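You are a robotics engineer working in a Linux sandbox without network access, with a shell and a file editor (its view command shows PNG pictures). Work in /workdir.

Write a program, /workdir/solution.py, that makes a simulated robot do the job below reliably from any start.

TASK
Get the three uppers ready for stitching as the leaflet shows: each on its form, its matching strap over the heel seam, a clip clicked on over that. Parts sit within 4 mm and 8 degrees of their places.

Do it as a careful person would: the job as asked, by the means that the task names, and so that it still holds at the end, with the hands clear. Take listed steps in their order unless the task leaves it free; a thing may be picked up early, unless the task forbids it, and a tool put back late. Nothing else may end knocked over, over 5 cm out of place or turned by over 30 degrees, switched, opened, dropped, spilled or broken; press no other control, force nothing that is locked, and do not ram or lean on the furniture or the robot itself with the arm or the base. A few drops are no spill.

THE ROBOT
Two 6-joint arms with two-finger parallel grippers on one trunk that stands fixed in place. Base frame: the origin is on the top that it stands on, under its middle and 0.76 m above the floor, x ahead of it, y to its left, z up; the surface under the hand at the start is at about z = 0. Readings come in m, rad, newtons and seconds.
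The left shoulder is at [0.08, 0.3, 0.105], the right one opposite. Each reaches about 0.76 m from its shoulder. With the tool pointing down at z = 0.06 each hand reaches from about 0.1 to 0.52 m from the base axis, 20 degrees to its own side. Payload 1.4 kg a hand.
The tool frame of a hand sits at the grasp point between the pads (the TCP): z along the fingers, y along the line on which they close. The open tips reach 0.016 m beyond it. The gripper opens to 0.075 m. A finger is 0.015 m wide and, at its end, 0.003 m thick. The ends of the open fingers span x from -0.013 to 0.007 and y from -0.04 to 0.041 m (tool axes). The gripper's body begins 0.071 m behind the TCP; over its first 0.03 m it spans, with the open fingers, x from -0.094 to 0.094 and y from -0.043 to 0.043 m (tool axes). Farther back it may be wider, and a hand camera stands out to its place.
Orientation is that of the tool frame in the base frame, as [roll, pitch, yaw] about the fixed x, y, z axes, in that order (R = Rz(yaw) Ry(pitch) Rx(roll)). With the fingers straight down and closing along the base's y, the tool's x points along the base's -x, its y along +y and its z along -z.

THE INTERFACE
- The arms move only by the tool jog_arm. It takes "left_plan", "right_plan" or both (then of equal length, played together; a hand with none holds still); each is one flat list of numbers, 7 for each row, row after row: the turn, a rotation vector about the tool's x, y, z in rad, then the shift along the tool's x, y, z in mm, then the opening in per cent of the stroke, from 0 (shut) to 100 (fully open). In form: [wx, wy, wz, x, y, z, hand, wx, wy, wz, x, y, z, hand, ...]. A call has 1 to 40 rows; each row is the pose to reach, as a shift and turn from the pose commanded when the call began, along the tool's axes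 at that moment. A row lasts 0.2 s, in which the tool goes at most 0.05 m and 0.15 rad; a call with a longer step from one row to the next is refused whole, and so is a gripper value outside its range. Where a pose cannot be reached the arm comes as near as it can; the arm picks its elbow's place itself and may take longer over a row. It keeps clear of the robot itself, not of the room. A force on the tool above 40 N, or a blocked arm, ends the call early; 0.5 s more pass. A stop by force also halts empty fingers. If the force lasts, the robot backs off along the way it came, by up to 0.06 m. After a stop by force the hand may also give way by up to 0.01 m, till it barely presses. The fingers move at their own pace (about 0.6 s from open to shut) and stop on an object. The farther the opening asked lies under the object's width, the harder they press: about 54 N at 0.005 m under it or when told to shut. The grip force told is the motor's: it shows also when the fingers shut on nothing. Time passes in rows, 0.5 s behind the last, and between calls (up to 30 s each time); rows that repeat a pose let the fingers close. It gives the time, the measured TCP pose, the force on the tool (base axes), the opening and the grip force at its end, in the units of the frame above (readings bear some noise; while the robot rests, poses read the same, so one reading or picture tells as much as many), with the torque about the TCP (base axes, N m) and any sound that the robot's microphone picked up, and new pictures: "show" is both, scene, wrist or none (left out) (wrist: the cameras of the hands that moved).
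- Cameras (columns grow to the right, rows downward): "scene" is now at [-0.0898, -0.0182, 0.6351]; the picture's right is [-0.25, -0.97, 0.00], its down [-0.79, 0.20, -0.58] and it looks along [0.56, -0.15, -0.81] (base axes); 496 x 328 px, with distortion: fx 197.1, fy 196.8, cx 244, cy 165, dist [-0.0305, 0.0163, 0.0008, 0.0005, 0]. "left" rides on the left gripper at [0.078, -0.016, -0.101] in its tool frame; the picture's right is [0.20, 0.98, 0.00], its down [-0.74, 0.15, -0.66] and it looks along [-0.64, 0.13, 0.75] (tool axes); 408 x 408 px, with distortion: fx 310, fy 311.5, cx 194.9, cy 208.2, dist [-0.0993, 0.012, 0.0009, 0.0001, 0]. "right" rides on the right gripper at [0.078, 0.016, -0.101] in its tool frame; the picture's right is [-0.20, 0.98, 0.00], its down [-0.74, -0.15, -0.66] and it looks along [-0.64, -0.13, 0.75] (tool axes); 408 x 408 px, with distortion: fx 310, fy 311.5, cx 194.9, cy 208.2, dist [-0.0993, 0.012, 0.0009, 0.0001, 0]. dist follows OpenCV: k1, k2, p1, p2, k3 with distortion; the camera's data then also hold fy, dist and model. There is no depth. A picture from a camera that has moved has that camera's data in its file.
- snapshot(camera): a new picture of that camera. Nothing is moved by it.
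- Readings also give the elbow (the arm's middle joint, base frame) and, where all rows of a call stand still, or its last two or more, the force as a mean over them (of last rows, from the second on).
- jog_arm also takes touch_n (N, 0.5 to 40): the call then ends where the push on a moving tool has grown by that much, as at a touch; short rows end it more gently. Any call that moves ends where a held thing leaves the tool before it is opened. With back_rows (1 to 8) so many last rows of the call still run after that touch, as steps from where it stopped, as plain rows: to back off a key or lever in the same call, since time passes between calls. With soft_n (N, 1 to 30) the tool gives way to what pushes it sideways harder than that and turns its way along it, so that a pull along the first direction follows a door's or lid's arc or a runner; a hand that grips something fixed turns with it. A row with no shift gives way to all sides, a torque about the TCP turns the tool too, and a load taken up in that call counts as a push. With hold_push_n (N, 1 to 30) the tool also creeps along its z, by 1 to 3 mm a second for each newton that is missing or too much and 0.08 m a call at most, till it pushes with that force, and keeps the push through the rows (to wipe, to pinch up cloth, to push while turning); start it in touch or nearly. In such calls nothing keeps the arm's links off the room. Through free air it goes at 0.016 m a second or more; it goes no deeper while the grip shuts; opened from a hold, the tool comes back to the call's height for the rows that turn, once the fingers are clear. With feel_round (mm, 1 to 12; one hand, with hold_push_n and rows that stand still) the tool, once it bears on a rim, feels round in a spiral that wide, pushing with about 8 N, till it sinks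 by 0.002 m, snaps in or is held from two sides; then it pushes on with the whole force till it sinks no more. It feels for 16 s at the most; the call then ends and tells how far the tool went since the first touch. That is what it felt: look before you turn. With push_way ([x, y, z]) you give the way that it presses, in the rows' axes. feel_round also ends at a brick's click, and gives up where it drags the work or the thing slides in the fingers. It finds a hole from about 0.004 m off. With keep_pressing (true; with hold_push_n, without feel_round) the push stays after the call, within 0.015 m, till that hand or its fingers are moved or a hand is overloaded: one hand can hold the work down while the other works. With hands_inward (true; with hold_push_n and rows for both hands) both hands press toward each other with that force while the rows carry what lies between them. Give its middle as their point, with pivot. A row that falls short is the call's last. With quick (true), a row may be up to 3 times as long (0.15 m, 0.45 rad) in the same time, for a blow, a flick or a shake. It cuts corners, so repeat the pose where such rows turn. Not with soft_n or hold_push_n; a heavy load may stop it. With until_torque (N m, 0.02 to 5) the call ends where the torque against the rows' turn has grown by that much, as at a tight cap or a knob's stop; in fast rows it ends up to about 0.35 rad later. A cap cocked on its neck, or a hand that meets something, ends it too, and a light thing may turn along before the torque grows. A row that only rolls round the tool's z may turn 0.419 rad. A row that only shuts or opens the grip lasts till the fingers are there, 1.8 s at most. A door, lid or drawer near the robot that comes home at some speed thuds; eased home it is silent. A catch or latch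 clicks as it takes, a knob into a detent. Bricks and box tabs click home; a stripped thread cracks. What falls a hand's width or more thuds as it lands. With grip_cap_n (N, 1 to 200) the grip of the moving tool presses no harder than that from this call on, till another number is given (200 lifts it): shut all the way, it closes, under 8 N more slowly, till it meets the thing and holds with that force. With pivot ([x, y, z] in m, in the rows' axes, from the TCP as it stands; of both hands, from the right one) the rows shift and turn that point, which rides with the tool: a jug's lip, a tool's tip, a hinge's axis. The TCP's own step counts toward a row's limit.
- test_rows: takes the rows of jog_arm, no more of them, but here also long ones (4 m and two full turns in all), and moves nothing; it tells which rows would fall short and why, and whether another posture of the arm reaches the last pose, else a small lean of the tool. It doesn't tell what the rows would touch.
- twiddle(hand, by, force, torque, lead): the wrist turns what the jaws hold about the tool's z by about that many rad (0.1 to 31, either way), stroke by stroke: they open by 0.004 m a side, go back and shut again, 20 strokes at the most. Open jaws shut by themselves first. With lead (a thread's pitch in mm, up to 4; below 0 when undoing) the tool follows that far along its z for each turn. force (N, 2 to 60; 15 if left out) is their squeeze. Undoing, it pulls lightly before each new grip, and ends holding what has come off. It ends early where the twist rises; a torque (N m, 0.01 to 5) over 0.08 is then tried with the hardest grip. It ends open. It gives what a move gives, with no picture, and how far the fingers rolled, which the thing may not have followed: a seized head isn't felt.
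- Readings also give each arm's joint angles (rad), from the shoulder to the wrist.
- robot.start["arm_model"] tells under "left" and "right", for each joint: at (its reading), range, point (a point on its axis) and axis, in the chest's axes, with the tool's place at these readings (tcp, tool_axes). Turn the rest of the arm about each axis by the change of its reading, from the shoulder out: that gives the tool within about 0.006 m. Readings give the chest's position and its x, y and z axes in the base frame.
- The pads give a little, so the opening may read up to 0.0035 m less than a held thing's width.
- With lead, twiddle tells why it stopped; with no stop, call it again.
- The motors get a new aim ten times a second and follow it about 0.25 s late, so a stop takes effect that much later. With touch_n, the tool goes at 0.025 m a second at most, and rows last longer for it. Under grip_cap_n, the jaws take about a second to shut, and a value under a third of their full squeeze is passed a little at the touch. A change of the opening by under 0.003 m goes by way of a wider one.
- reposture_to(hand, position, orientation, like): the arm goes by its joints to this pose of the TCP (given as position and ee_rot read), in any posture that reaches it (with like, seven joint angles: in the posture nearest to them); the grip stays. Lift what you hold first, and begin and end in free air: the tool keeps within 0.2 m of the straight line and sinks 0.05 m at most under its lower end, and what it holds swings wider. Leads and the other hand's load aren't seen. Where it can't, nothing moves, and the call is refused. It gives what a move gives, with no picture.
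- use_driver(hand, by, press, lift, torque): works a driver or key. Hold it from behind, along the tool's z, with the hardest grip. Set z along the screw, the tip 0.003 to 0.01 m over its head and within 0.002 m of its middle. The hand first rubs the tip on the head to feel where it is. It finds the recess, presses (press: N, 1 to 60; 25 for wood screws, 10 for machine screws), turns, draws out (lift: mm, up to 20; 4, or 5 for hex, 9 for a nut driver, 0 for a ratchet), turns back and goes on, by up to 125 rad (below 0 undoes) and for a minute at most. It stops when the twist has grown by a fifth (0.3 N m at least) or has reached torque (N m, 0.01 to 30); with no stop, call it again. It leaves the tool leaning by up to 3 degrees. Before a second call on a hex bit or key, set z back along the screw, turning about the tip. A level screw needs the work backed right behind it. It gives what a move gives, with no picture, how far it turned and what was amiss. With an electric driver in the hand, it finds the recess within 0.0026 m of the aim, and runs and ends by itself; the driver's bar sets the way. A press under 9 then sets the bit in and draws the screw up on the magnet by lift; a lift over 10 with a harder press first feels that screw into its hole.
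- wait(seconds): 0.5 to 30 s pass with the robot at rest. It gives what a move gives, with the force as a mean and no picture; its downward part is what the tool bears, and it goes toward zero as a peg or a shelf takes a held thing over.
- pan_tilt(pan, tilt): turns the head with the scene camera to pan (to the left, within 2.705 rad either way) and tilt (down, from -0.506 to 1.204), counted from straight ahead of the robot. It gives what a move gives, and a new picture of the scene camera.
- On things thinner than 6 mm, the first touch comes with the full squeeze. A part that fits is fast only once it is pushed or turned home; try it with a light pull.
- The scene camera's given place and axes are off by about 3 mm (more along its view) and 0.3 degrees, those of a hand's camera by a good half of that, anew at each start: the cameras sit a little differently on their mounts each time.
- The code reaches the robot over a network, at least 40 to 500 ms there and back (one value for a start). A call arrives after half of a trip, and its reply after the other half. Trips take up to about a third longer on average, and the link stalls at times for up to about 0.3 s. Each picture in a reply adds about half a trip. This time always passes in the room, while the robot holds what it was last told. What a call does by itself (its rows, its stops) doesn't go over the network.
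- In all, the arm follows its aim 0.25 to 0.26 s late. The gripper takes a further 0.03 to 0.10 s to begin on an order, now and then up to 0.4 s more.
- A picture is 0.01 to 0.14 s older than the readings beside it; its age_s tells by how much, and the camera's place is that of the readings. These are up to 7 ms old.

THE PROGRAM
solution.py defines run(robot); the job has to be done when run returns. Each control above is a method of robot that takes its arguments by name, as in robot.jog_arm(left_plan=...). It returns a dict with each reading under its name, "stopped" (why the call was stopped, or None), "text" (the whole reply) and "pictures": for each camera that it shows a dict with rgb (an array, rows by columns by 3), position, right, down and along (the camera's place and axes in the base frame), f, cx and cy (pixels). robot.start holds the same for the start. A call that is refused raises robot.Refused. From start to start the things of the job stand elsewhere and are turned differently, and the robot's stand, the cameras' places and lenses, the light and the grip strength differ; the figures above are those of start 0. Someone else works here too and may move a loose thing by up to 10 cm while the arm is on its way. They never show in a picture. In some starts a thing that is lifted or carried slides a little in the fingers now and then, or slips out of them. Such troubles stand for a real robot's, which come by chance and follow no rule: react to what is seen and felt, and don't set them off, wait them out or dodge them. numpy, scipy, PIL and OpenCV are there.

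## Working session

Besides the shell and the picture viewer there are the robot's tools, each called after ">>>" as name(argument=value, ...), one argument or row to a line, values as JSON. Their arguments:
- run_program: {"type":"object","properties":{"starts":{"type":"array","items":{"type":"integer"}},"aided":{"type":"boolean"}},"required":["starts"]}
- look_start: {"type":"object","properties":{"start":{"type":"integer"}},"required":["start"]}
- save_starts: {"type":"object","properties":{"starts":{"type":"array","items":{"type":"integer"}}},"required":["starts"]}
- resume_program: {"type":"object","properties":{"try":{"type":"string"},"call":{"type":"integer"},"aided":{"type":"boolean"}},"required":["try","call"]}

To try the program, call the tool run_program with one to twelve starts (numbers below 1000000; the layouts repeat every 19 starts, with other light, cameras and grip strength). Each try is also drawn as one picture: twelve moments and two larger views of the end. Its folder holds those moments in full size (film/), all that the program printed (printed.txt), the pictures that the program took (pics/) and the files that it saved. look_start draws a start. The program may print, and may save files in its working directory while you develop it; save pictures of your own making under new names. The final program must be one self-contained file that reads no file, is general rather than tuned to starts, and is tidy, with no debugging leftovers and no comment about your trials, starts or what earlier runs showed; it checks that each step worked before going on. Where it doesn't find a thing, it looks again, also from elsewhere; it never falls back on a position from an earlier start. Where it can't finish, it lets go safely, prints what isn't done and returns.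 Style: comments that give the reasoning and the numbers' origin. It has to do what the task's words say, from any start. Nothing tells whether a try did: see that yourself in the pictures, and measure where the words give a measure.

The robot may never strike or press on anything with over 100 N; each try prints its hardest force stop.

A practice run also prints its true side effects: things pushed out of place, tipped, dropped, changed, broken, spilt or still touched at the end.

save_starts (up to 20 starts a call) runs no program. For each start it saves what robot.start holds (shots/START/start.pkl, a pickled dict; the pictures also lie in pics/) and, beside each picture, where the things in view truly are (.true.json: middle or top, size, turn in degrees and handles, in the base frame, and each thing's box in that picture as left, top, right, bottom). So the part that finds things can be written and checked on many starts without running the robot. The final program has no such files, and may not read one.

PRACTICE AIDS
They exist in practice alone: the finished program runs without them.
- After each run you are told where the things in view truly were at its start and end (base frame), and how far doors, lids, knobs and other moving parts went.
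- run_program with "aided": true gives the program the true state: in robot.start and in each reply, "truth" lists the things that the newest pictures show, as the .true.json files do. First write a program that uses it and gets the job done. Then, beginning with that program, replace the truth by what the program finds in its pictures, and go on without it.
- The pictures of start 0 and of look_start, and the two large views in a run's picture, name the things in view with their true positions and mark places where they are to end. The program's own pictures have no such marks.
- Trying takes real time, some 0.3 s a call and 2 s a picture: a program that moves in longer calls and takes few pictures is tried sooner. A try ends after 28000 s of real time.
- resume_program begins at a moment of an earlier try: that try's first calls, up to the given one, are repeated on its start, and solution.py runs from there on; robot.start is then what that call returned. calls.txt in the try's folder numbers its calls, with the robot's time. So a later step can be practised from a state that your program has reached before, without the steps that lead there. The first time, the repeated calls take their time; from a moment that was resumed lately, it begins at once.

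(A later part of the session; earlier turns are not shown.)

View /workdir/runs/031_start94/film.png

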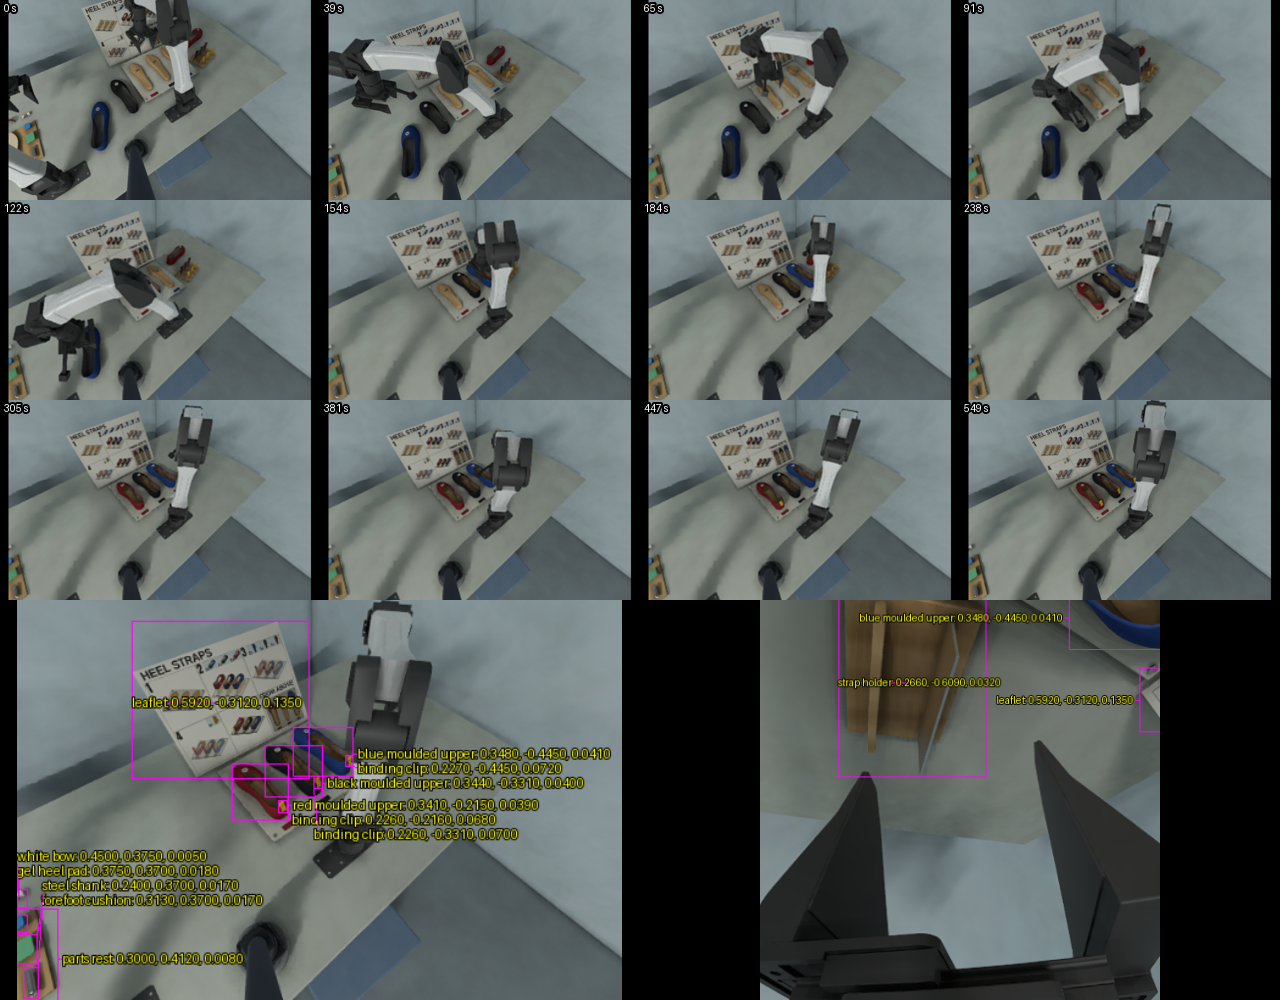

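```bash
cd /workdir; ls; wc -l src/*.py; cat src/p1_geom.py src/p2_shapes.py src/p3_vision.py
```

```text
ba.py
bak
build.py
cache
collect.py
dbg.py
dev.py
drop.py
dropu.py
dry.py
dryall.sh
e1.py
ed.py
errmodel.py
ev.sh
ev2.sh
ex1.py
ex2.py
ex3.py
ex4.py
fall.py
fing_fit.pkl
fing_fit2.pkl
fit_fing.py
fit_fing2.py
fit_holder.py
fit_shape.py
fit_up.py
gr.py
gr2.py
hk.py
holder_fit.pkl
hs.py
kin.py
lay.py
lib0.py
lib1.py
main.py
mc.py
mont.py
mv.py
mv2.py
mv3.py
mvshow.py
nog.py
off.py
pickmap.py
pics
prepall.py
reach.py
replay.py
runs
shapes0.py
shapes1.py
shots
show.py
solution.py
src
start0
t.py
t1.py
t10.py
t2.py
t3.py
t4.py
t5.py
t6.py
t7.py
t8.py
t9.py
up_fit.pkl
v
vis.py
wall.py
   148 src/p1_geom.py
   161 src/p2_shapes.py
   256 src/p3_vision.py
   198 src/p4_belief.py
   207 src/p4b_kinds.py
   197 src/p5_motion.py
   213 src/p6_cell.py
   155 src/p7_plan.py
   226 src/p8_watch.py
   286 src/p9_job.py
  2047 total
"""Put three uppers on their forms, hang the matching strap over each heel seam, clip it on.

The parts fit with about a millimetre of play, while the arm's readings are off by several
millimetres and degrees.  So nothing is done by the readings alone: models of the parts are
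fitted to the colour borders in the pictures, and one Kalman filter keeps the arms' errors
and the parts' poses together.  Every step is checked in a new picture before the next.

Lengths are in m and angles in rad unless marked.  A pose is a 4 x 4 matrix.
"""
import contextlib
import functools
import itertools
from collections import Counter, defaultdict, namedtuple
from dataclasses import dataclass, field, replace

import cv2
import numpy as np
from scipy.interpolate import CubicSpline
from scipy.ndimage import gaussian_filter
from scipy.spatial.transform import Rotation

MM = 1e-3
DEG = np.pi / 180
X, Y, Z = range(3)
UPWARD = np.eye(3)[Z]


# ------------------------------------------------------------------------------------ poses

def shift(x=0., y=0., z=0.):
    T = np.eye(4)
    T[:3, 3] = x, y, z
    return T


def turn(axis, angle):
    T = np.eye(4)
    a, b = (axis + 1) % 3, (axis + 2) % 3
    T[a, a] = T[b, b] = np.cos(angle)
    T[b, a] = np.sin(angle)
    T[a, b] = -T[b, a]
    return T


def step(x):
    """The pose for a shift x[:3] and a rotation vector x[3:]."""
    T = shift(*x[:3])
    T[:3, :3] = cv2.Rodrigues(np.asarray(x[3:], float))[0]
    return T


def gap(A, B):
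    """The step that leads from pose A to pose B, in A's axes."""
    D = inverse(A) @ B
    return np.r_[D[:3, 3], Rotation.from_matrix(D[:3, :3]).as_rotvec()]


def inverse(T):
    back = np.eye(4)
    back[:3, :3] = T[:3, :3].T
    back[:3, 3] = -T[:3, :3].T @ T[:3, 3]
    return back


def moved(T, points):
    """Points carried by a pose, or by each of a stack of poses."""
    offset = T[:3, 3] if T.ndim == 2 else T[..., None, :3, 3]
    return np.asarray(points, float) @ T[..., :3, :3].swapaxes(-1, -2) + offset


def frame(right, along, position):
    """A camera's pose from its rounded axes."""
    u, _, v = np.linalg.svd(np.c_[right, np.cross(along, right), along])
    T = shift(*position)
    T[:3, :3] = u @ v
    return T


def pointing(yaw, lean=0.):
    """Fingers down and leaning (degrees) away from the hand's camera, which looks toward yaw."""
    return turn(Z, yaw * DEG) @ turn(Y, np.pi - lean * DEG)


def heading(T):
    return np.arctan2(T[1, 0], T[0, 0])


def levelled(T, height=0.):
    return shift(T[0, 3], T[1, 3], height) @ turn(Z, heading(T))


def up(T, height, axis=UPWARD):
    return shift(*height * axis) @ T


def apart(A, B):
    """The distance and the angle between two poses."""
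    return np.linalg.norm(gap(A, B).reshape(2, 3), axis=1)


def ramp(x, low, high):
    return np.clip((x - low) / (high - low), 0, 1)


def cube(reach, pitch, axes=3):
    """The points of a lattice that reaches so far to all sides."""
    return np.array(list(itertools.product(np.arange(-reach, reach + pitch / 2, pitch), repeat=axes)))


# ------------------------------------------------------------------------------- kinematics
# Link lengths and joint ranges as robot.start["arm_model"] gives them, without its fixed joint.

UPPER_ARM, FOREARM, FOREARM_BEND, WRIST, HAND, CRANK = 0.264, 0.25224, 0.24017, 0.07395, 0.1663, 0.044
# An elbow within 0.25 rad of straight counts as out of reach: there the tool is hard to steer.
JOINT_LOW = np.array([-2.583, -1.536, FOREARM_BEND + 0.25, -1.536, -1.536, -2.059])
JOINT_HIGH = np.array([3.019, 2.059, 3.054, 1.536, 1.536, 2.059])
SHOULDER = {"left": np.array([0.06, 0.3, 0.105]), "right": np.array([0.06, -0.3, 0.105])}
LINKS = [((0, 0, 0), Z), ((0.02, 0, 0), Y), ((0, 0, UPPER_ARM), Y), ((-0.06, 0, 0.245), Y),
         ((0, 0, WRIST), X), ((0, 0, 0), Z)]


def chain(side, joints):
    """The poses of the six joints and of the tool."""
    poses = [shift(*SHOULDER[side])]
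    for (offset, axis), angle in zip(LINKS, joints):
        poses.append(poses[-1] @ shift(*offset) @ turn(axis, angle))
    return poses[1:] + [poses[-1] @ shift(CRANK, 0, HAND)]


def solve_joints(side, T):
    """The joint angles for a tool pose, or for each of a stack of poses."""
    x, y, z = np.moveaxis(T[..., :3, :] @ [-CRANK, 0, -HAND, 1] - SHOULDER[side], -1, 0)  # the wrist
    swing = np.arctan2(y, x)
    pitch = np.arctan2(np.cos(swing) * T[..., 0, 2] + np.sin(swing) * T[..., 1, 2], T[..., 2, 2]) % (2 * np.pi)
    aside = [np.cos(swing) * T[..., 1, axis] - np.sin(swing) * T[..., 0, axis] for axis in (X, Y, Z)]
    out, high = np.hypot(x, y) - 0.02 - WRIST * np.sin(pitch), z - WRIST * np.cos(pitch)
    bend = np.arccos(np.clip((out ** 2 + high ** 2 - UPPER_ARM ** 2 - FOREARM ** 2) / (2 * UPPER_ARM * FOREARM), -1, 1))
    shoulder = np.arctan2(out, high) - np.arctan2(FOREARM * np.sin(bend), UPPER_ARM + FOREARM * np.cos(bend))
    elbow = bend + FOREARM_BEND
    return np.stack([swing, shoulder, elbow, pitch - shoulder - elbow,
                     -np.arcsin(np.clip(aside[Z], -1, 1)), np.arctan2(aside[X], aside[Y])], -1)


def joint_margin(joints):
    """By how much the joints stay inside their ranges."""
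    return np.minimum(joints - JOINT_LOW, JOINT_HIGH - joints).min(-1)


# ----------------------------------------------------------------------------------- shapes
# All sizes (mm) were measured by fitting these meshes to pictures of the hand cameras.
# Each part's y points toward the toe when it is in its place, its z up.

# Paints.  TAN is a strap's inner face.  UNSURE may look like wood or black: the holder's mirroring
# plate, and the shaded inside of an upper.  PLAIN is any other colour.
YELLOW, RED, BLUE, BLACK, WOOD, TAN, FINGER, UNSURE, PLAIN = range(9)
NAMES = {RED: "red", BLACK: "black", BLUE: "blue"}
SIZE = {RED: 0.972, BLACK: 1.0, BLUE: 1.028}  # sizes 36, 37 and 38, by their lengths

# Round an upper of size 37, from the heel: foot x, y; rim x, y, z; then the two inner control
# points of the wall's Bezier curve: out and up from the foot, out and down from the rim.
UPPER = np.array([
    [-1.3, -119.8, -2.0, -120.2, 55.2, 0.4, 18.1, -0.6, 17.8],
    [16.2, -113.5, 15.0, -114.2, 55.0, -0.1, 18.1, -0.1, 17.7],
    [24.9, -95.8, 22.6, -97.1, 51.9, -0.4, 18.0, 1.8, 17.8],
    [26.9, -65.6, 24.0, -71.7, 45.6, -0.3, 16.9, 1.3, 15.9],
    [28.3, -25.6, 24.3, -41.2, 39.8, -0.4, 15.7, 2.5, 13.1],
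    [33.9, 14.6, 25.5, -11.1, 36.3, -0.7, 15.3, 3.5, 8.8],
    [37.6, 49.2, 24.8, 16.2, 34.6, -0.1, 15.5, 6.9, 5.1],
    [28.9, 85.5, 18.1, 37.1, 34.8, 0.1, 15.8, 17.0, 3.8],
    [12.6, 110.1, 7.7, 47.5, 35.9, 0.7, 16.7, 27.0, 1.9],
    [-5.8, 118.9, -3.0, 50.6, 36.0, 1.1, 19.0, 32.4, 0.5],
    [-22.7, 112.5, -12.9, 47.8, 36.0, 1.3, 18.0, 27.0, 1.0],
    [-36.8, 88.6, -23.3, 37.8, 35.6, 0.4, 15.0, 16.0, 2.8],
    [-41.8, 51.7, -27.9, 17.8, 34.8, -0.1, 14.9, 5.7, 3.6],
    [-33.8, 16.8, -25.7, -9.6, 36.8, -0.8, 15.1, 2.0, 8.0],
    [-26.4, -23.7, -24.7, -39.4, 40.5, -0.4, 15.7, 1.1, 13.0],
    [-28.5, -64.5, -26.6, -70.7, 45.9, 0.0, 16.9, 0.6, 16.0],
    [-28.1, -95.5, -26.0, -97.1, 51.8, 0.1, 18.0, 0.8, 18.0],
    [-19.1, -113.5, -18.7, -114.0, 54.9, 0.4, 18.1, -0.2, 17.9]])
WALL = 2.3
# Round the foot of its form, in the seated upper's axes; and the form's inset at each height.
FORM = np.array([
    [-3.4, -114.7], [12.3, -110.3], [20.6, -94.8], [22.7, -65.8], [24.2, -25.6], [29.9, 15.0],
    [33.6, 48.6], [24.7, 83.8], [9.3, 106.3], [-5.6, 113.9], [-19.1, 108.5], [-32.2, 86.2],
    [-37.2, 50.9], [-29.5, 17.6], [-22.6, -22.4], [-24.7, -62.9], [-24.8, -92.7], [-17.9, -108.9]])
FORM_INSET = [(0, 0), (0.6, 3.4), (3.3, 8.9), (10.6, 15.4)]
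# The centre lines of a strap and of half a clip: y, z and width, from the inside of the fold.
STRAP = [(-4.4, -44.0, 9.0), (-3.4, -38.3, 9.7), (-3.3, -1.1, 15), (-2.6, 0.3, 15), (-1.2, 0.9, 15),
         (1.2, 0.9, 15), (2.6, 0.3, 15), (3.3, -1.1, 15), (3.5, -16.9, 15), (4.5, -21.8, 15)]
STRAP_THICKNESS = 1.9
CLIP = [(7.0, -16.5, 13), (5.7, -10.7, 13), (5.7, -1.2, 13), (5.1, 0.2, 13), (3.7, 0.8, 13)]
# Cuts through a finger in tool axes: z, x from and to, y from and to (from the pad).
FINGER_CUTS = [(-55.5, -56, 6.9, 3.5, 25.9), (-28.3, -43.7, 6.9, 1.8, 14.4), (-11.7, -28.9, 6.9, 0.9, 7.6),
               (0.8, -17.5, 6.9, 0.1, 5.5), (13.9, -5.7, 6.9, 0, 3.1), (15.9, -3.8, 6.6, 0.1, 2.6)]

BOARD_TOP = 12.1
# Where the uppers sit on the board: 115.3 apart, red on the left, their heels in one line.
SEAT = {paint: shift(((k - 1) * 115.3 + 2) * MM, 113 * (SIZE[paint] - 1) * MM, BOARD_TOP * MM)
        for k, paint in enumerate([RED, BLACK, BLUE])}
# Where straps hang on the holder's plate and clips sit on its rail.
STRAP_SLOTS = [shift(x * MM, 25.1 * MM, 63.7 * MM) for x in (-47, 0, 47)]
CLIP_SLOTS = [shift(x * MM, -25.3 * MM, 39.8 * MM) for x in (-47, 0, 47)]


class Mesh:
    """A closed surface of painted triangles."""

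    def __init__(self, points, faces, paint):
        self.points, self.faces, self.paint = points, faces, paint
        self.middle = (points.min(0) + points.max(0)) / 2
        edges = np.sort(np.concatenate([faces[:, [0, 1]], faces[:, [1, 2]], faces[:, [2, 0]]]), 1)
        order = np.lexsort(edges.T)
        self.edges = edges[order][::2]
        self.sides = np.tile(np.arange(len(faces)), 3)[order].reshape(-1, 2)  # an edge's two faces

    def __add__(self, other):
        return Mesh(np.vstack([self.points, other.points]),
                    np.vstack([self.faces, other.faces + len(self.points)]), np.r_[self.paint, other.paint])

    def placed(self, T):
        return Mesh(moved(T, self.points), self.faces, self.paint)


def loft(rings, paint, hoop=False):
    """A skin over rings of points (mm), capped at both ends or closed to a hoop."""
    rings = np.asarray(rings, float) * MM
    count, size, _ = rings.shape
    points = rings.reshape(-1, 3)
    bands = count if hoop else count - 1
    band, k = np.divmod(np.arange(bands * size), size)
    a, b, c, d = [(band + i) % count * size + (k + j) % size for i in (0, 1) for j in (0, 1)]
    faces = np.vstack([np.c_[a, b, d], np.c_[a, d, c]])
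    paints = np.tile(np.broadcast_to(paint, bands)[band], 2)
    if not hoop:
        k, last, hub = np.arange(size), (count - 1) * size, np.full(size, len(points))
        faces = np.vstack([faces, np.c_[(k + 1) % size, k, hub], np.c_[last + k, last + (k + 1) % size, hub + 1]])
        points = np.vstack([points, rings[0].mean(0), rings[-1].mean(0)])
        paints = np.r_[paints, [paint] * 2 * size]
    return Mesh(points, faces if np.linalg.det(points[faces]).sum() > 0 else faces[:, ::-1], paints)


def block(x, y, z, paint=PLAIN):
    return loft([[(x[0], y[0], h), (x[1], y[0], h), (x[1], y[1], h), (x[0], y[1], h)] for h in z], paint)


def ribbon(line, thickness, paint):
    across = np.gradient(np.array(line)[:, :2], axis=0)[:, ::-1] * [-1, 1]
    across *= thickness / 2 / np.linalg.norm(across, axis=1)[:, None]
    return loft([[(-w / 2, y + a, z + b), (w / 2, y + a, z + b), (w / 2, y - a, z - b), (-w / 2, y - a, z - b)]
                 for (y, z, w), (a, b) in zip(line, across)], paint)


def smoothed(table, factor):
    spline = CubicSpline(np.arange(len(table) + 1), np.vstack([table, table[:1]]), bc_type="periodic")
    return spline(np.arange(len(table) * factor) / factor)


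def outward(ring):
    along = np.roll(ring, -1, 0) - np.roll(ring, 1, 0)
    return np.c_[along[:, 1], -along[:, 0], 0 * along[:, 0]] / np.hypot(along[:, 0], along[:, 1])[:, None]


def upper_mesh(paint):
    t = smoothed(UPPER, 4)
    up = np.array([0, 0, 1.])
    foot, rim = np.c_[t[:, :2], 0 * t[:, 0]], t[:, 2:5]
    low = foot + outward(foot) * t[:, 5:6] + up * t[:, 6:7]
    high = rim + outward(rim) * t[:, 7:8] - up * t[:, 8:9]
    outside = [(1 - v) ** 3 * foot + 3 * v * (1 - v) ** 2 * low + 3 * v * v * (1 - v) * high + v ** 3 * rim
               for v in (0, 0.15, 0.3, 0.5, 0.7, 0.85, 1)]
    edge = [rim - outward(rim) * WALL * part + up * z for part, z in [(0.3, 0.9), (0.7, 0.9), (1, 0), (1, -1.3)]]
    lining = [outside[3] - outward(foot) * WALL - 2 * up, foot - outward(foot) * WALL]
    shell = loft(np.array(outside + edge + lining) * SIZE[paint], [paint] * 10 + [UNSURE] * 2 + [paint], hoop=True)
    return shell + loft([lining[1][::2] * SIZE[paint] + up * z for z in (0, 0.1)], UNSURE)


def board_mesh():
    mesh = block((-180, 180), (-165, 140), (0, BOARD_TOP - 0.2))
    for paint, seat in SEAT.items():
        foot = np.c_[smoothed(FORM, 3) * SIZE[paint], np.zeros(3 * len(FORM))]
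        mesh += loft([foot - outward(foot) * inset + [0, 0, z] for inset, z in FORM_INSET], WOOD).placed(seat)
        tag = block((-23.8, 20), (-152.6, -136.8), (BOARD_TOP - 0.1, BOARD_TOP + 0.1), paint)
        mesh += tag.placed(shift(seat[0, 3]))
    return mesh


def holder_mesh():
    return (block((-75, 75), (-50, 50), (0, 11.1), WOOD) + block((-70.3, 70.3), (-29, -21.8), (10, 39.8), WOOD)
            + block((-70.5, 70.5), (23.8, 26.3), (10, 63.7), UNSURE))


def strap_mesh(paint):
    mesh = ribbon(STRAP, STRAP_THICKNESS, paint)
    mesh.paint[2:8 * (len(STRAP) - 1):4] = TAN  # the third side of each band
    return mesh


def clip_mesh():
    bow = [(-y, z, w) for y, z, w in CLIP] + CLIP[::-1]
    return ribbon(bow, 1.8, YELLOW) + block((-6, 6), (-2.45, 2.45), (0.8, 14.9), YELLOW)


def fingers_mesh(width):
    one, other = [loft([[(a, way * c, z), (b, way * c, z), (b, way * d, z), (a, way * d, z)]
                        for z, a, b, c, d in FINGER_CUTS], FINGER).placed(shift(0, way * width / 2))
                  for way in (1, -1)]
    return one + other


# --------------------------------------------------------------------------------- pictures

class View:
    """A picture, its lens, and for each paint a map (0 to 1) of how much a pixel looks like it."""

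    def __init__(self, picture):
        self.rgb = picture["rgb"].astype(np.float32)
        self.size = np.array(self.rgb.shape[1::-1])
        self.focal = np.array([picture["f"], picture.get("fy", picture["f"])])
        self.centre = np.array([picture["cx"], picture["cy"]])
        self.dist = np.array(picture.get("dist", np.zeros(5)), float)
< truncated lines 408-410 >
...Blur(self.rgb, (0, 0), 0.6)
        some = image[::3, ::3].reshape(-1, 3) + 1
        grey = (some.mean(1) > np.median(some.mean(1))) & (some.max(1) < 1.45 * some.min(1))
        image /= np.median(some[grey] if grey.sum() > 200 else some, 0)
        r, g, b = np.moveaxis(np.log(image + 0.06), 2, 0)
        # Each ramp spans the gap between that paint's colour ratio and the next paint's.
        red, blue = ramp(r - g, 0.35, 0.75), ramp(b - r, 0.45, 0.9)
        yellow = ramp(g - b - 1.5 * np.maximum(r - g, 0), 0.12, 0.45)  # wood is redder than a clip
        warm = ramp(r - b, 0.15, 0.5)
        self.darkness = ramp(-np.log(image.mean(2) + 0.03), 0.2, 2.0)
        dark = self.darkness * (1 - red) * (1 - blue)
        tan = ramp(r - g, 0.07, 0.18) * (1 - red) * ramp(b - g, -0.2, -0.1)  # and yellower than a strap's inner face
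        self.maps = np.stack([yellow, red, blue, dark * (1 - 0.7 * warm), warm * (1 - red) * (1 - yellow),
                              tan, dark * (1 - warm)]).astype(np.float32)

    def pixel(self, points):
        """Where points in the camera's axes show in the picture."""
        depth = np.maximum(points[..., 2], 1e-3)
        x, y = points[..., 0] / depth, points[..., 1] / depth
        k1, k2, p1, p2, _ = self.dist
        r = x * x + y * y
        radial = 1 + k1 * r + k2 * r * r
        return self.centre + self.focal * np.stack([x * radial + 2 * p1 * x * y + p2 * (r + 2 * x * x),
                                                    y * radial + p1 * (r + 2 * y * y) + 2 * p2 * x * y], -1)

    def areas(self, paint):
        """A paint's map without the doubtful: shadows reach 0.45 in black's, but nothing looks yellow or blue."""
        return ramp(self.maps[paint], *((0.1, 0.4) if paint in (YELLOW, BLUE) else (0.4, 0.7)))

    def rays(self, pixels):
        flat = (np.asarray(pixels, float).reshape(-1, 1, 2) - self.centre) / self.focal
        flat = cv2.undistortPoints(flat, np.eye(3), self.dist) if len(flat) else flat
        return np.c_[flat.reshape(-1, 2), np.ones(len(flat))]

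    def shows(self, points):
        pixel = self.pixel(points)
        ahead = np.hypot(points[..., 0], points[..., 1]) < 1.8 * points[..., 2]  # the lens model holds so far
        return ahead & (pixel > 3).all(-1) & (pixel < self.size - 4).all(-1)


def cast(items, rays):
    """Depth, paint and item number of what each ray meets first; items are (mesh, pose) pairs."""
    depth, paint, owner = np.full(len(rays), 9.), np.full(len(rays), PLAIN), np.full(len(rays), -1)
    for number, (mesh, T) in enumerate(items):
        points = moved(T, mesh.points)
        near = np.arange(len(rays))
        if points[:, 2].min() > 0.01:
            flat = points[:, :2] / points[:, 2:]
            near = np.flatnonzero(((rays[:, :2] >= flat.min(0)) & (rays[:, :2] <= flat.max(0))).all(1))
        if not len(near) or points[:, 2].max() < 0.01:
            continue
        # A ray meets a triangle if it is a sum of its corners with no negative weight.
        a, b, c = points[mesh.faces.T]
        duals = np.stack([np.cross(b, c), np.cross(c, a), np.cross(a, b)])
        volume = (duals[0] * a).sum(1)
        front = np.flatnonzero(volume < -1e-15)
        duals = (duals[:, front] / volume[front, None]).astype(np.float32)
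        some = rays[near].astype(np.float32)
        ray, face = np.nonzero((some @ duals[0].T >= 0) & (some @ duals[1].T >= 0) & (some @ duals[2].T >= 0))
        z = 1 / (some[ray] * duals.sum(0)[face]).sum(1)
        order = np.argsort(-z)  # the nearest hit is written last
        order = order[z[order] < depth[near[ray[order]]]]
        hit = near[ray[order]]
        depth[hit], paint[hit], owner[hit] = z[order], mesh.paint[front[face[order]]], number
    return depth, paint, owner


class Outline:
    """Points, about 3 px apart, on the colour borders that one of the items should show."""

    def __init__(self, view, items, number):
        mesh, T = items[number]
        points = moved(T, mesh.points)
        front = np.linalg.det(points[mesh.faces]) < 0
        a, b = mesh.sides.T
        edges = mesh.edges[(front[a] != front[b]) | (front[a] & (mesh.paint[a] != mesh.paint[b]))]
        start, end = points[edges.T]
        length = np.minimum(np.linalg.norm(view.pixel(end) - view.pixel(start), axis=1), 450) / 3
        marks = np.arange(0.5, length.sum())
        edge = np.minimum(np.searchsorted(np.cumsum(length), marks), len(length) - 1)
        along = (end - start)[edge]
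        spots = end[edge] - along * ((np.cumsum(length)[edge] - marks) / length[edge])[:, None]
        along, spots = along[view.shows(spots)], spots[view.shows(spots)]
        normal = (view.pixel(spots + along * 1e-3) - view.pixel(spots))[:, ::-1] * [-1, 1]
        normal /= np.linalg.norm(normal, axis=1)[:, None] + 1e-12
        rays, aside = spots / spots[:, 2:], np.c_[normal / view.focal, np.zeros(len(spots))]
        probes = np.vstack([rays + px * aside for px in (0, -0.8, 0.8, -1.9, 1.9, -4, 4)])
        depth, paint, owner = [answer.reshape(7, -1) for answer in cast(items, probes)]
        key, other, flip = paint[1:3].min(0), paint[1:3].max(0), paint[2] < paint[1]
        # A border counts if nothing hides it, its two sides differ and its paint is wider than the
        # blur.  Under 4 px the paint's hue may be lost, and black or wood beside something tan or
        # unsure may not show a border: missing those proves nothing.
        wide, wider = [np.where(flip, paint[k + 1], paint[k]) == key for k in (3, 5)]
        sure = wide & wider & (~np.isin(other, (TAN, UNSURE)) | (key < BLACK))
        keep = ((depth[0] > spots[:, 2] - 1.2 * MM) & (depth[1:3].min(0) > spots[:, 2] - 8 * MM)
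                & (owner[1:3] == number).any(0) & (key != other) & (key <= FINGER) & (other != FINGER)
                & (wide | (key == BLACK)))
        normal[flip] *= -1  # it points out of the key paint
        self.view, self.key, self.normal, self.sure = view, key[keep], normal[keep], sure[keep]
        self.dim = (((key == RED) | (key == BLUE)) & ~wider & (other != BLACK))[keep]
        self.points = moved(inverse(T), spots[keep])
        self.slack = np.maximum(1, 0.35 * MM * view.focal[0] / spots[keep, 2])  # px; the meshes are true to 0.35 mm
        self.found, self.clear = view.pixel(spots[keep]), np.zeros(keep.sum())

    def search(self, reach):
        """Find each border in the picture, within about `reach` px, and how clear it is (0 to 1)."""
        if not len(self.key):
            return
        offsets = np.arange(-int(2 * reach) - 8, int(2 * reach) + 9) * 0.5
        lines = self.found[:, None] + offsets[:, None] * self.normal[:, None]
        tangent = self.normal[:, None, ::-1] * [1, -1]

        def sample(image, which):
            return sum(cv2.remap(image, (lines[which] + d * tangent[which]).astype(np.float32), None,
                                 cv2.INTER_LINEAR, borderMode=cv2.BORDER_REPLICATE) for d in (-1, 0, 1)) / 3

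        # The paint's map tells which border is meant ...
        likeness = np.zeros(lines.shape[:2])
        for key in np.unique(self.key):
            likeness[self.key == key] = sample(self.view.maps[key], self.key == key)
        if self.dim.any():
            likeness[self.dim] = np.maximum(likeness[self.dim], 0.8 * sample(self.view.darkness, self.dim))
        drop = likeness[:, 5:-11] - likeness[:, 11:-5]
        row = np.arange(len(lines))
        at = np.argmax(drop * np.exp(-0.5 * (offsets[8:-8] / reach) ** 2), 1)
        clear, at = ramp(drop[row, at], 0.05, 0.3), at + 8
        # ... and the steepest change of the plain colours tells where it is, without the map's bias.
        rgb = sample(self.view.rgb, row)
        profile = (rgb * (rgb[row, at + 4] - rgb[row, at - 4])[:, None]).sum(2)
        slope = np.zeros_like(profile)
        slope[:, 2:-2] = profile[:, 4:] + profile[:, 3:-1] - profile[:, 1:-3] - profile[:, :-4]
        at += np.argmax(slope[row[:, None], at[:, None] + np.arange(-4, 5)], 1) - 4
        before, peak, after = slope[row, at - 1], slope[row, at], slope[row, at + 1]
        offset = offsets[at] + 0.25 * np.clip((before - after) / np.minimum(before - 2 * peak + after, -1e-6), -2, 2)
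        self.found = self.found + offset[:, None] * self.normal
        self.clear = clear * (peak >= np.maximum(before, after))

    def misses(self, T):
        """By how many px the item at pose T misses the borders, and how a step of it changes that."""
        spots = moved(T, self.points)
        pixel = self.view.pixel(spots)
        slope = np.stack([((self.view.pixel(spots + 1e-6 * axis) - pixel) * self.normal).sum(1)
                          for axis in T[:3, :3].T], 1) * 1e6
        return ((pixel - self.found) * self.normal).sum(1), np.c_[slope, np.cross(self.points, slope)]


def scan(view, items, shifts, hidden):
    """How well the items' paints match the picture at each shift (camera axes); 1 is a full match."""
    points = np.vstack([moved(T, mesh.points) for mesh, T in items])
    if points[:, 2].min() < 0.02:
        return np.full(len(shifts), -1.)
    flat = points[:, :2] / points[:, 2:]
    low, high = flat.min(0), flat.max(0)
    pitch = np.sqrt((high - low).prod()) / 22  # some 250 rays hit the items
    x, y = np.meshgrid(*[np.arange(a - 2 * pitch, b + 2.5 * pitch, pitch) for a, b in zip(low, high)])
    rays = np.c_[x.ravel(), y.ravel(), np.ones(x.size)]
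    depth, paint, _ = cast(items, rays)
    near = cv2.erode(depth.reshape(x.shape), np.ones((5, 5))).ravel()
    spots = rays * np.where(depth < 9, depth, near)[:, None]
    score, total = np.zeros(len(shifts)), 0.
    for key in np.unique(paint[paint < FINGER]):
        # The paint should show on its own area and not in a ring round it.  Small patches count
        # by the root of their area, so that a tag or a strap still tells which way a thing faces.
        own = paint == key
        ring = cv2.dilate(own.reshape(x.shape).astype(np.uint8), np.ones((5, 5))).ravel() > 0
        ring &= ~own & ((paint != UNSURE) | (key < BLACK))
        tried = spots[own | ring][None] + shifts[:, None]
        u, v = np.moveaxis(np.clip(view.pixel(tried) + 0.5, 0, view.size - 1).astype(int), 2, 0)
        likeness = view.areas(key)[v, u]
        votes = np.where(own[own | ring], 1.5 * likeness - 0.5, -likeness) * view.shows(tried) * ~hidden[v, u]
        score += votes.sum(1) / np.sqrt(own.sum())
        total += np.sqrt(own.sum())
    return score / max(total, 1)


class Sight:
    """What one picture says about a fallen part, given the depth and paint that the known things should show.

    A pixel votes 1 if it has the part's paint and no known thing explains that, and -1 if it has another."""

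    def __init__(self, view, eye, part, depth, paint):
        self.view, self.back, self.mesh = view, inverse(eye), part.mesh.placed(shift(*-part.mesh.middle))
        alike = np.isin(paint, [part.paint, FINGER, UNSURE] if part.paint in (BLACK, WOOD) else [part.paint])
        self.explained, self.depth = cv2.dilate(np.float32(alike), np.ones((5, 5))), cv2.erode(depth, np.ones((5, 5)))
        self.maps = {TAN: np.maximum(2 * view.areas(TAN), view.maps[WOOD]) - 1,  # in the shade it looks like wood
                     part.paint: np.minimum(2 * view.areas(part.paint) - 1, 1 - self.explained)}

    def votes(self, paint, pixels, depth):
        """The votes for a paint at these rows of pixels and this depth; none against where something hides it."""
        votes, front = [cv2.remap(image, pixels.astype(np.float32), None, cv2.INTER_LINEAR)
                        for image in (self.maps[paint], self.depth)]
        return np.where(front < depth - 0.012, np.maximum(votes, 0), votes)

    def support(self, centre, attitudes, shifts, pitch):
        """The sum of the votes (mm²) over the part's area, for each attitude and each shift from the centre."""
        here, radius = moved(self.back, centre), np.linalg.norm(self.mesh.points, axis=1).max() + pitch
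        disc = cube(radius, pitch, 2)
        disc = here + disc[np.hypot(*disc.T) < radius] @ np.linalg.svd(here[None])[2][1:]
        poses = self.back @ shift(*centre) @ attitudes
        paints = np.array([cast([(self.mesh, T)], disc / disc[:, 2:])[1] for T in poses])
        centres = moved(self.back, centre + shifts)[:, None]
        pixels = self.view.pixel(disc) - self.view.pixel(here) + self.view.pixel(centres)
        return (pitch / MM) ** 2 * sum((paints == key).astype(np.float32) @ self.votes(key, pixels, centres[..., 2]).T
                                       for key in self.maps)


# How a fallen part may lie: heading anywhere, tipped over or leaning, and rolled about its length.
ATTITUDES = np.array([turn(Z, yaw * DEG) @ turn(Y, tipped * DEG) @ turn(Z, roll * DEG) for yaw in range(0, 360, 15)
                      for tipped in (0, 25, 50, 70, 90, 110, 135, 160) for roll in range(0, 360 if tipped else 1, 45)])


def likeliest(sights, part, spot, relief):
    """The pose near a spot and above the relief that the sights support best, and its support."""
    ends = sights[0].mesh.points[::5]

    def support(centre, attitudes, shifts, pitch):
        corners = centre + moved(attitudes, ends)
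        sunk = np.array([relief.sunk(corners + offset, relief.narrowed) for offset in shifts]).T
        # Heights are true to 2.5 mm; each millimetre deeper in the floor costs a tenth of a part's area.
        return (np.mean([sight.support(centre, attitudes, shifts, pitch) for sight in sights], 0)
                - 30 * np.maximum(sunk / MM - 2.5, 0))

    points = spot + cube(0.03, 0.003)  # the centre is about where most sights agree on the paint
    seen = [(sight, moved(sight.back, points)[None]) for sight in sights]
    agreed = sum(sight.votes(part.paint, sight.view.pixel(there), there[..., 2]) for sight, there in seen)
    agreed = np.maximum(agreed, 0) * (relief.sunk(points[:, None], relief.narrowed) < 0)
    centre = points[gaussian_filter(agreed.reshape(21, 21, 21), 1.5).argmax()]
    shifts, picks, found = cube(0.015, 0.003), [], []
    coarse = support(centre, ATTITUDES, shifts, 1.5 * MM)
    for k in np.argsort(-coarse.max(1)):
        if len(picks) < 6 and all(apart(ATTITUDES[k], ATTITUDES[other])[1] > 35 * DEG for other in picks):
            picks.append(k)
    for k in picks:
        attitude, point = ATTITUDES[k], centre + shifts[coarse[k].argmax()]
        for angle, pitch in [(7, 1.2 * MM), (5, 0.9 * MM), (3, 0.6 * MM)]:
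            turned = np.array([attitude @ step(np.r_[0, 0, 0, way * [1, 1, 2] * angle * DEG]) for way in cube(1, 1)])
            fine = support(point, turned, cube(2 * pitch, pitch), MM)
            best = np.unravel_index(fine.argmax(), fine.shape)
            attitude, point = turned[best[0]], point + cube(2 * pitch, pitch)[best[1]]
        found.append((shift(*point) @ attitude @ shift(*-part.mesh.middle), fine.max()))
    return max(found, key=lambda hit: hit[1])
```

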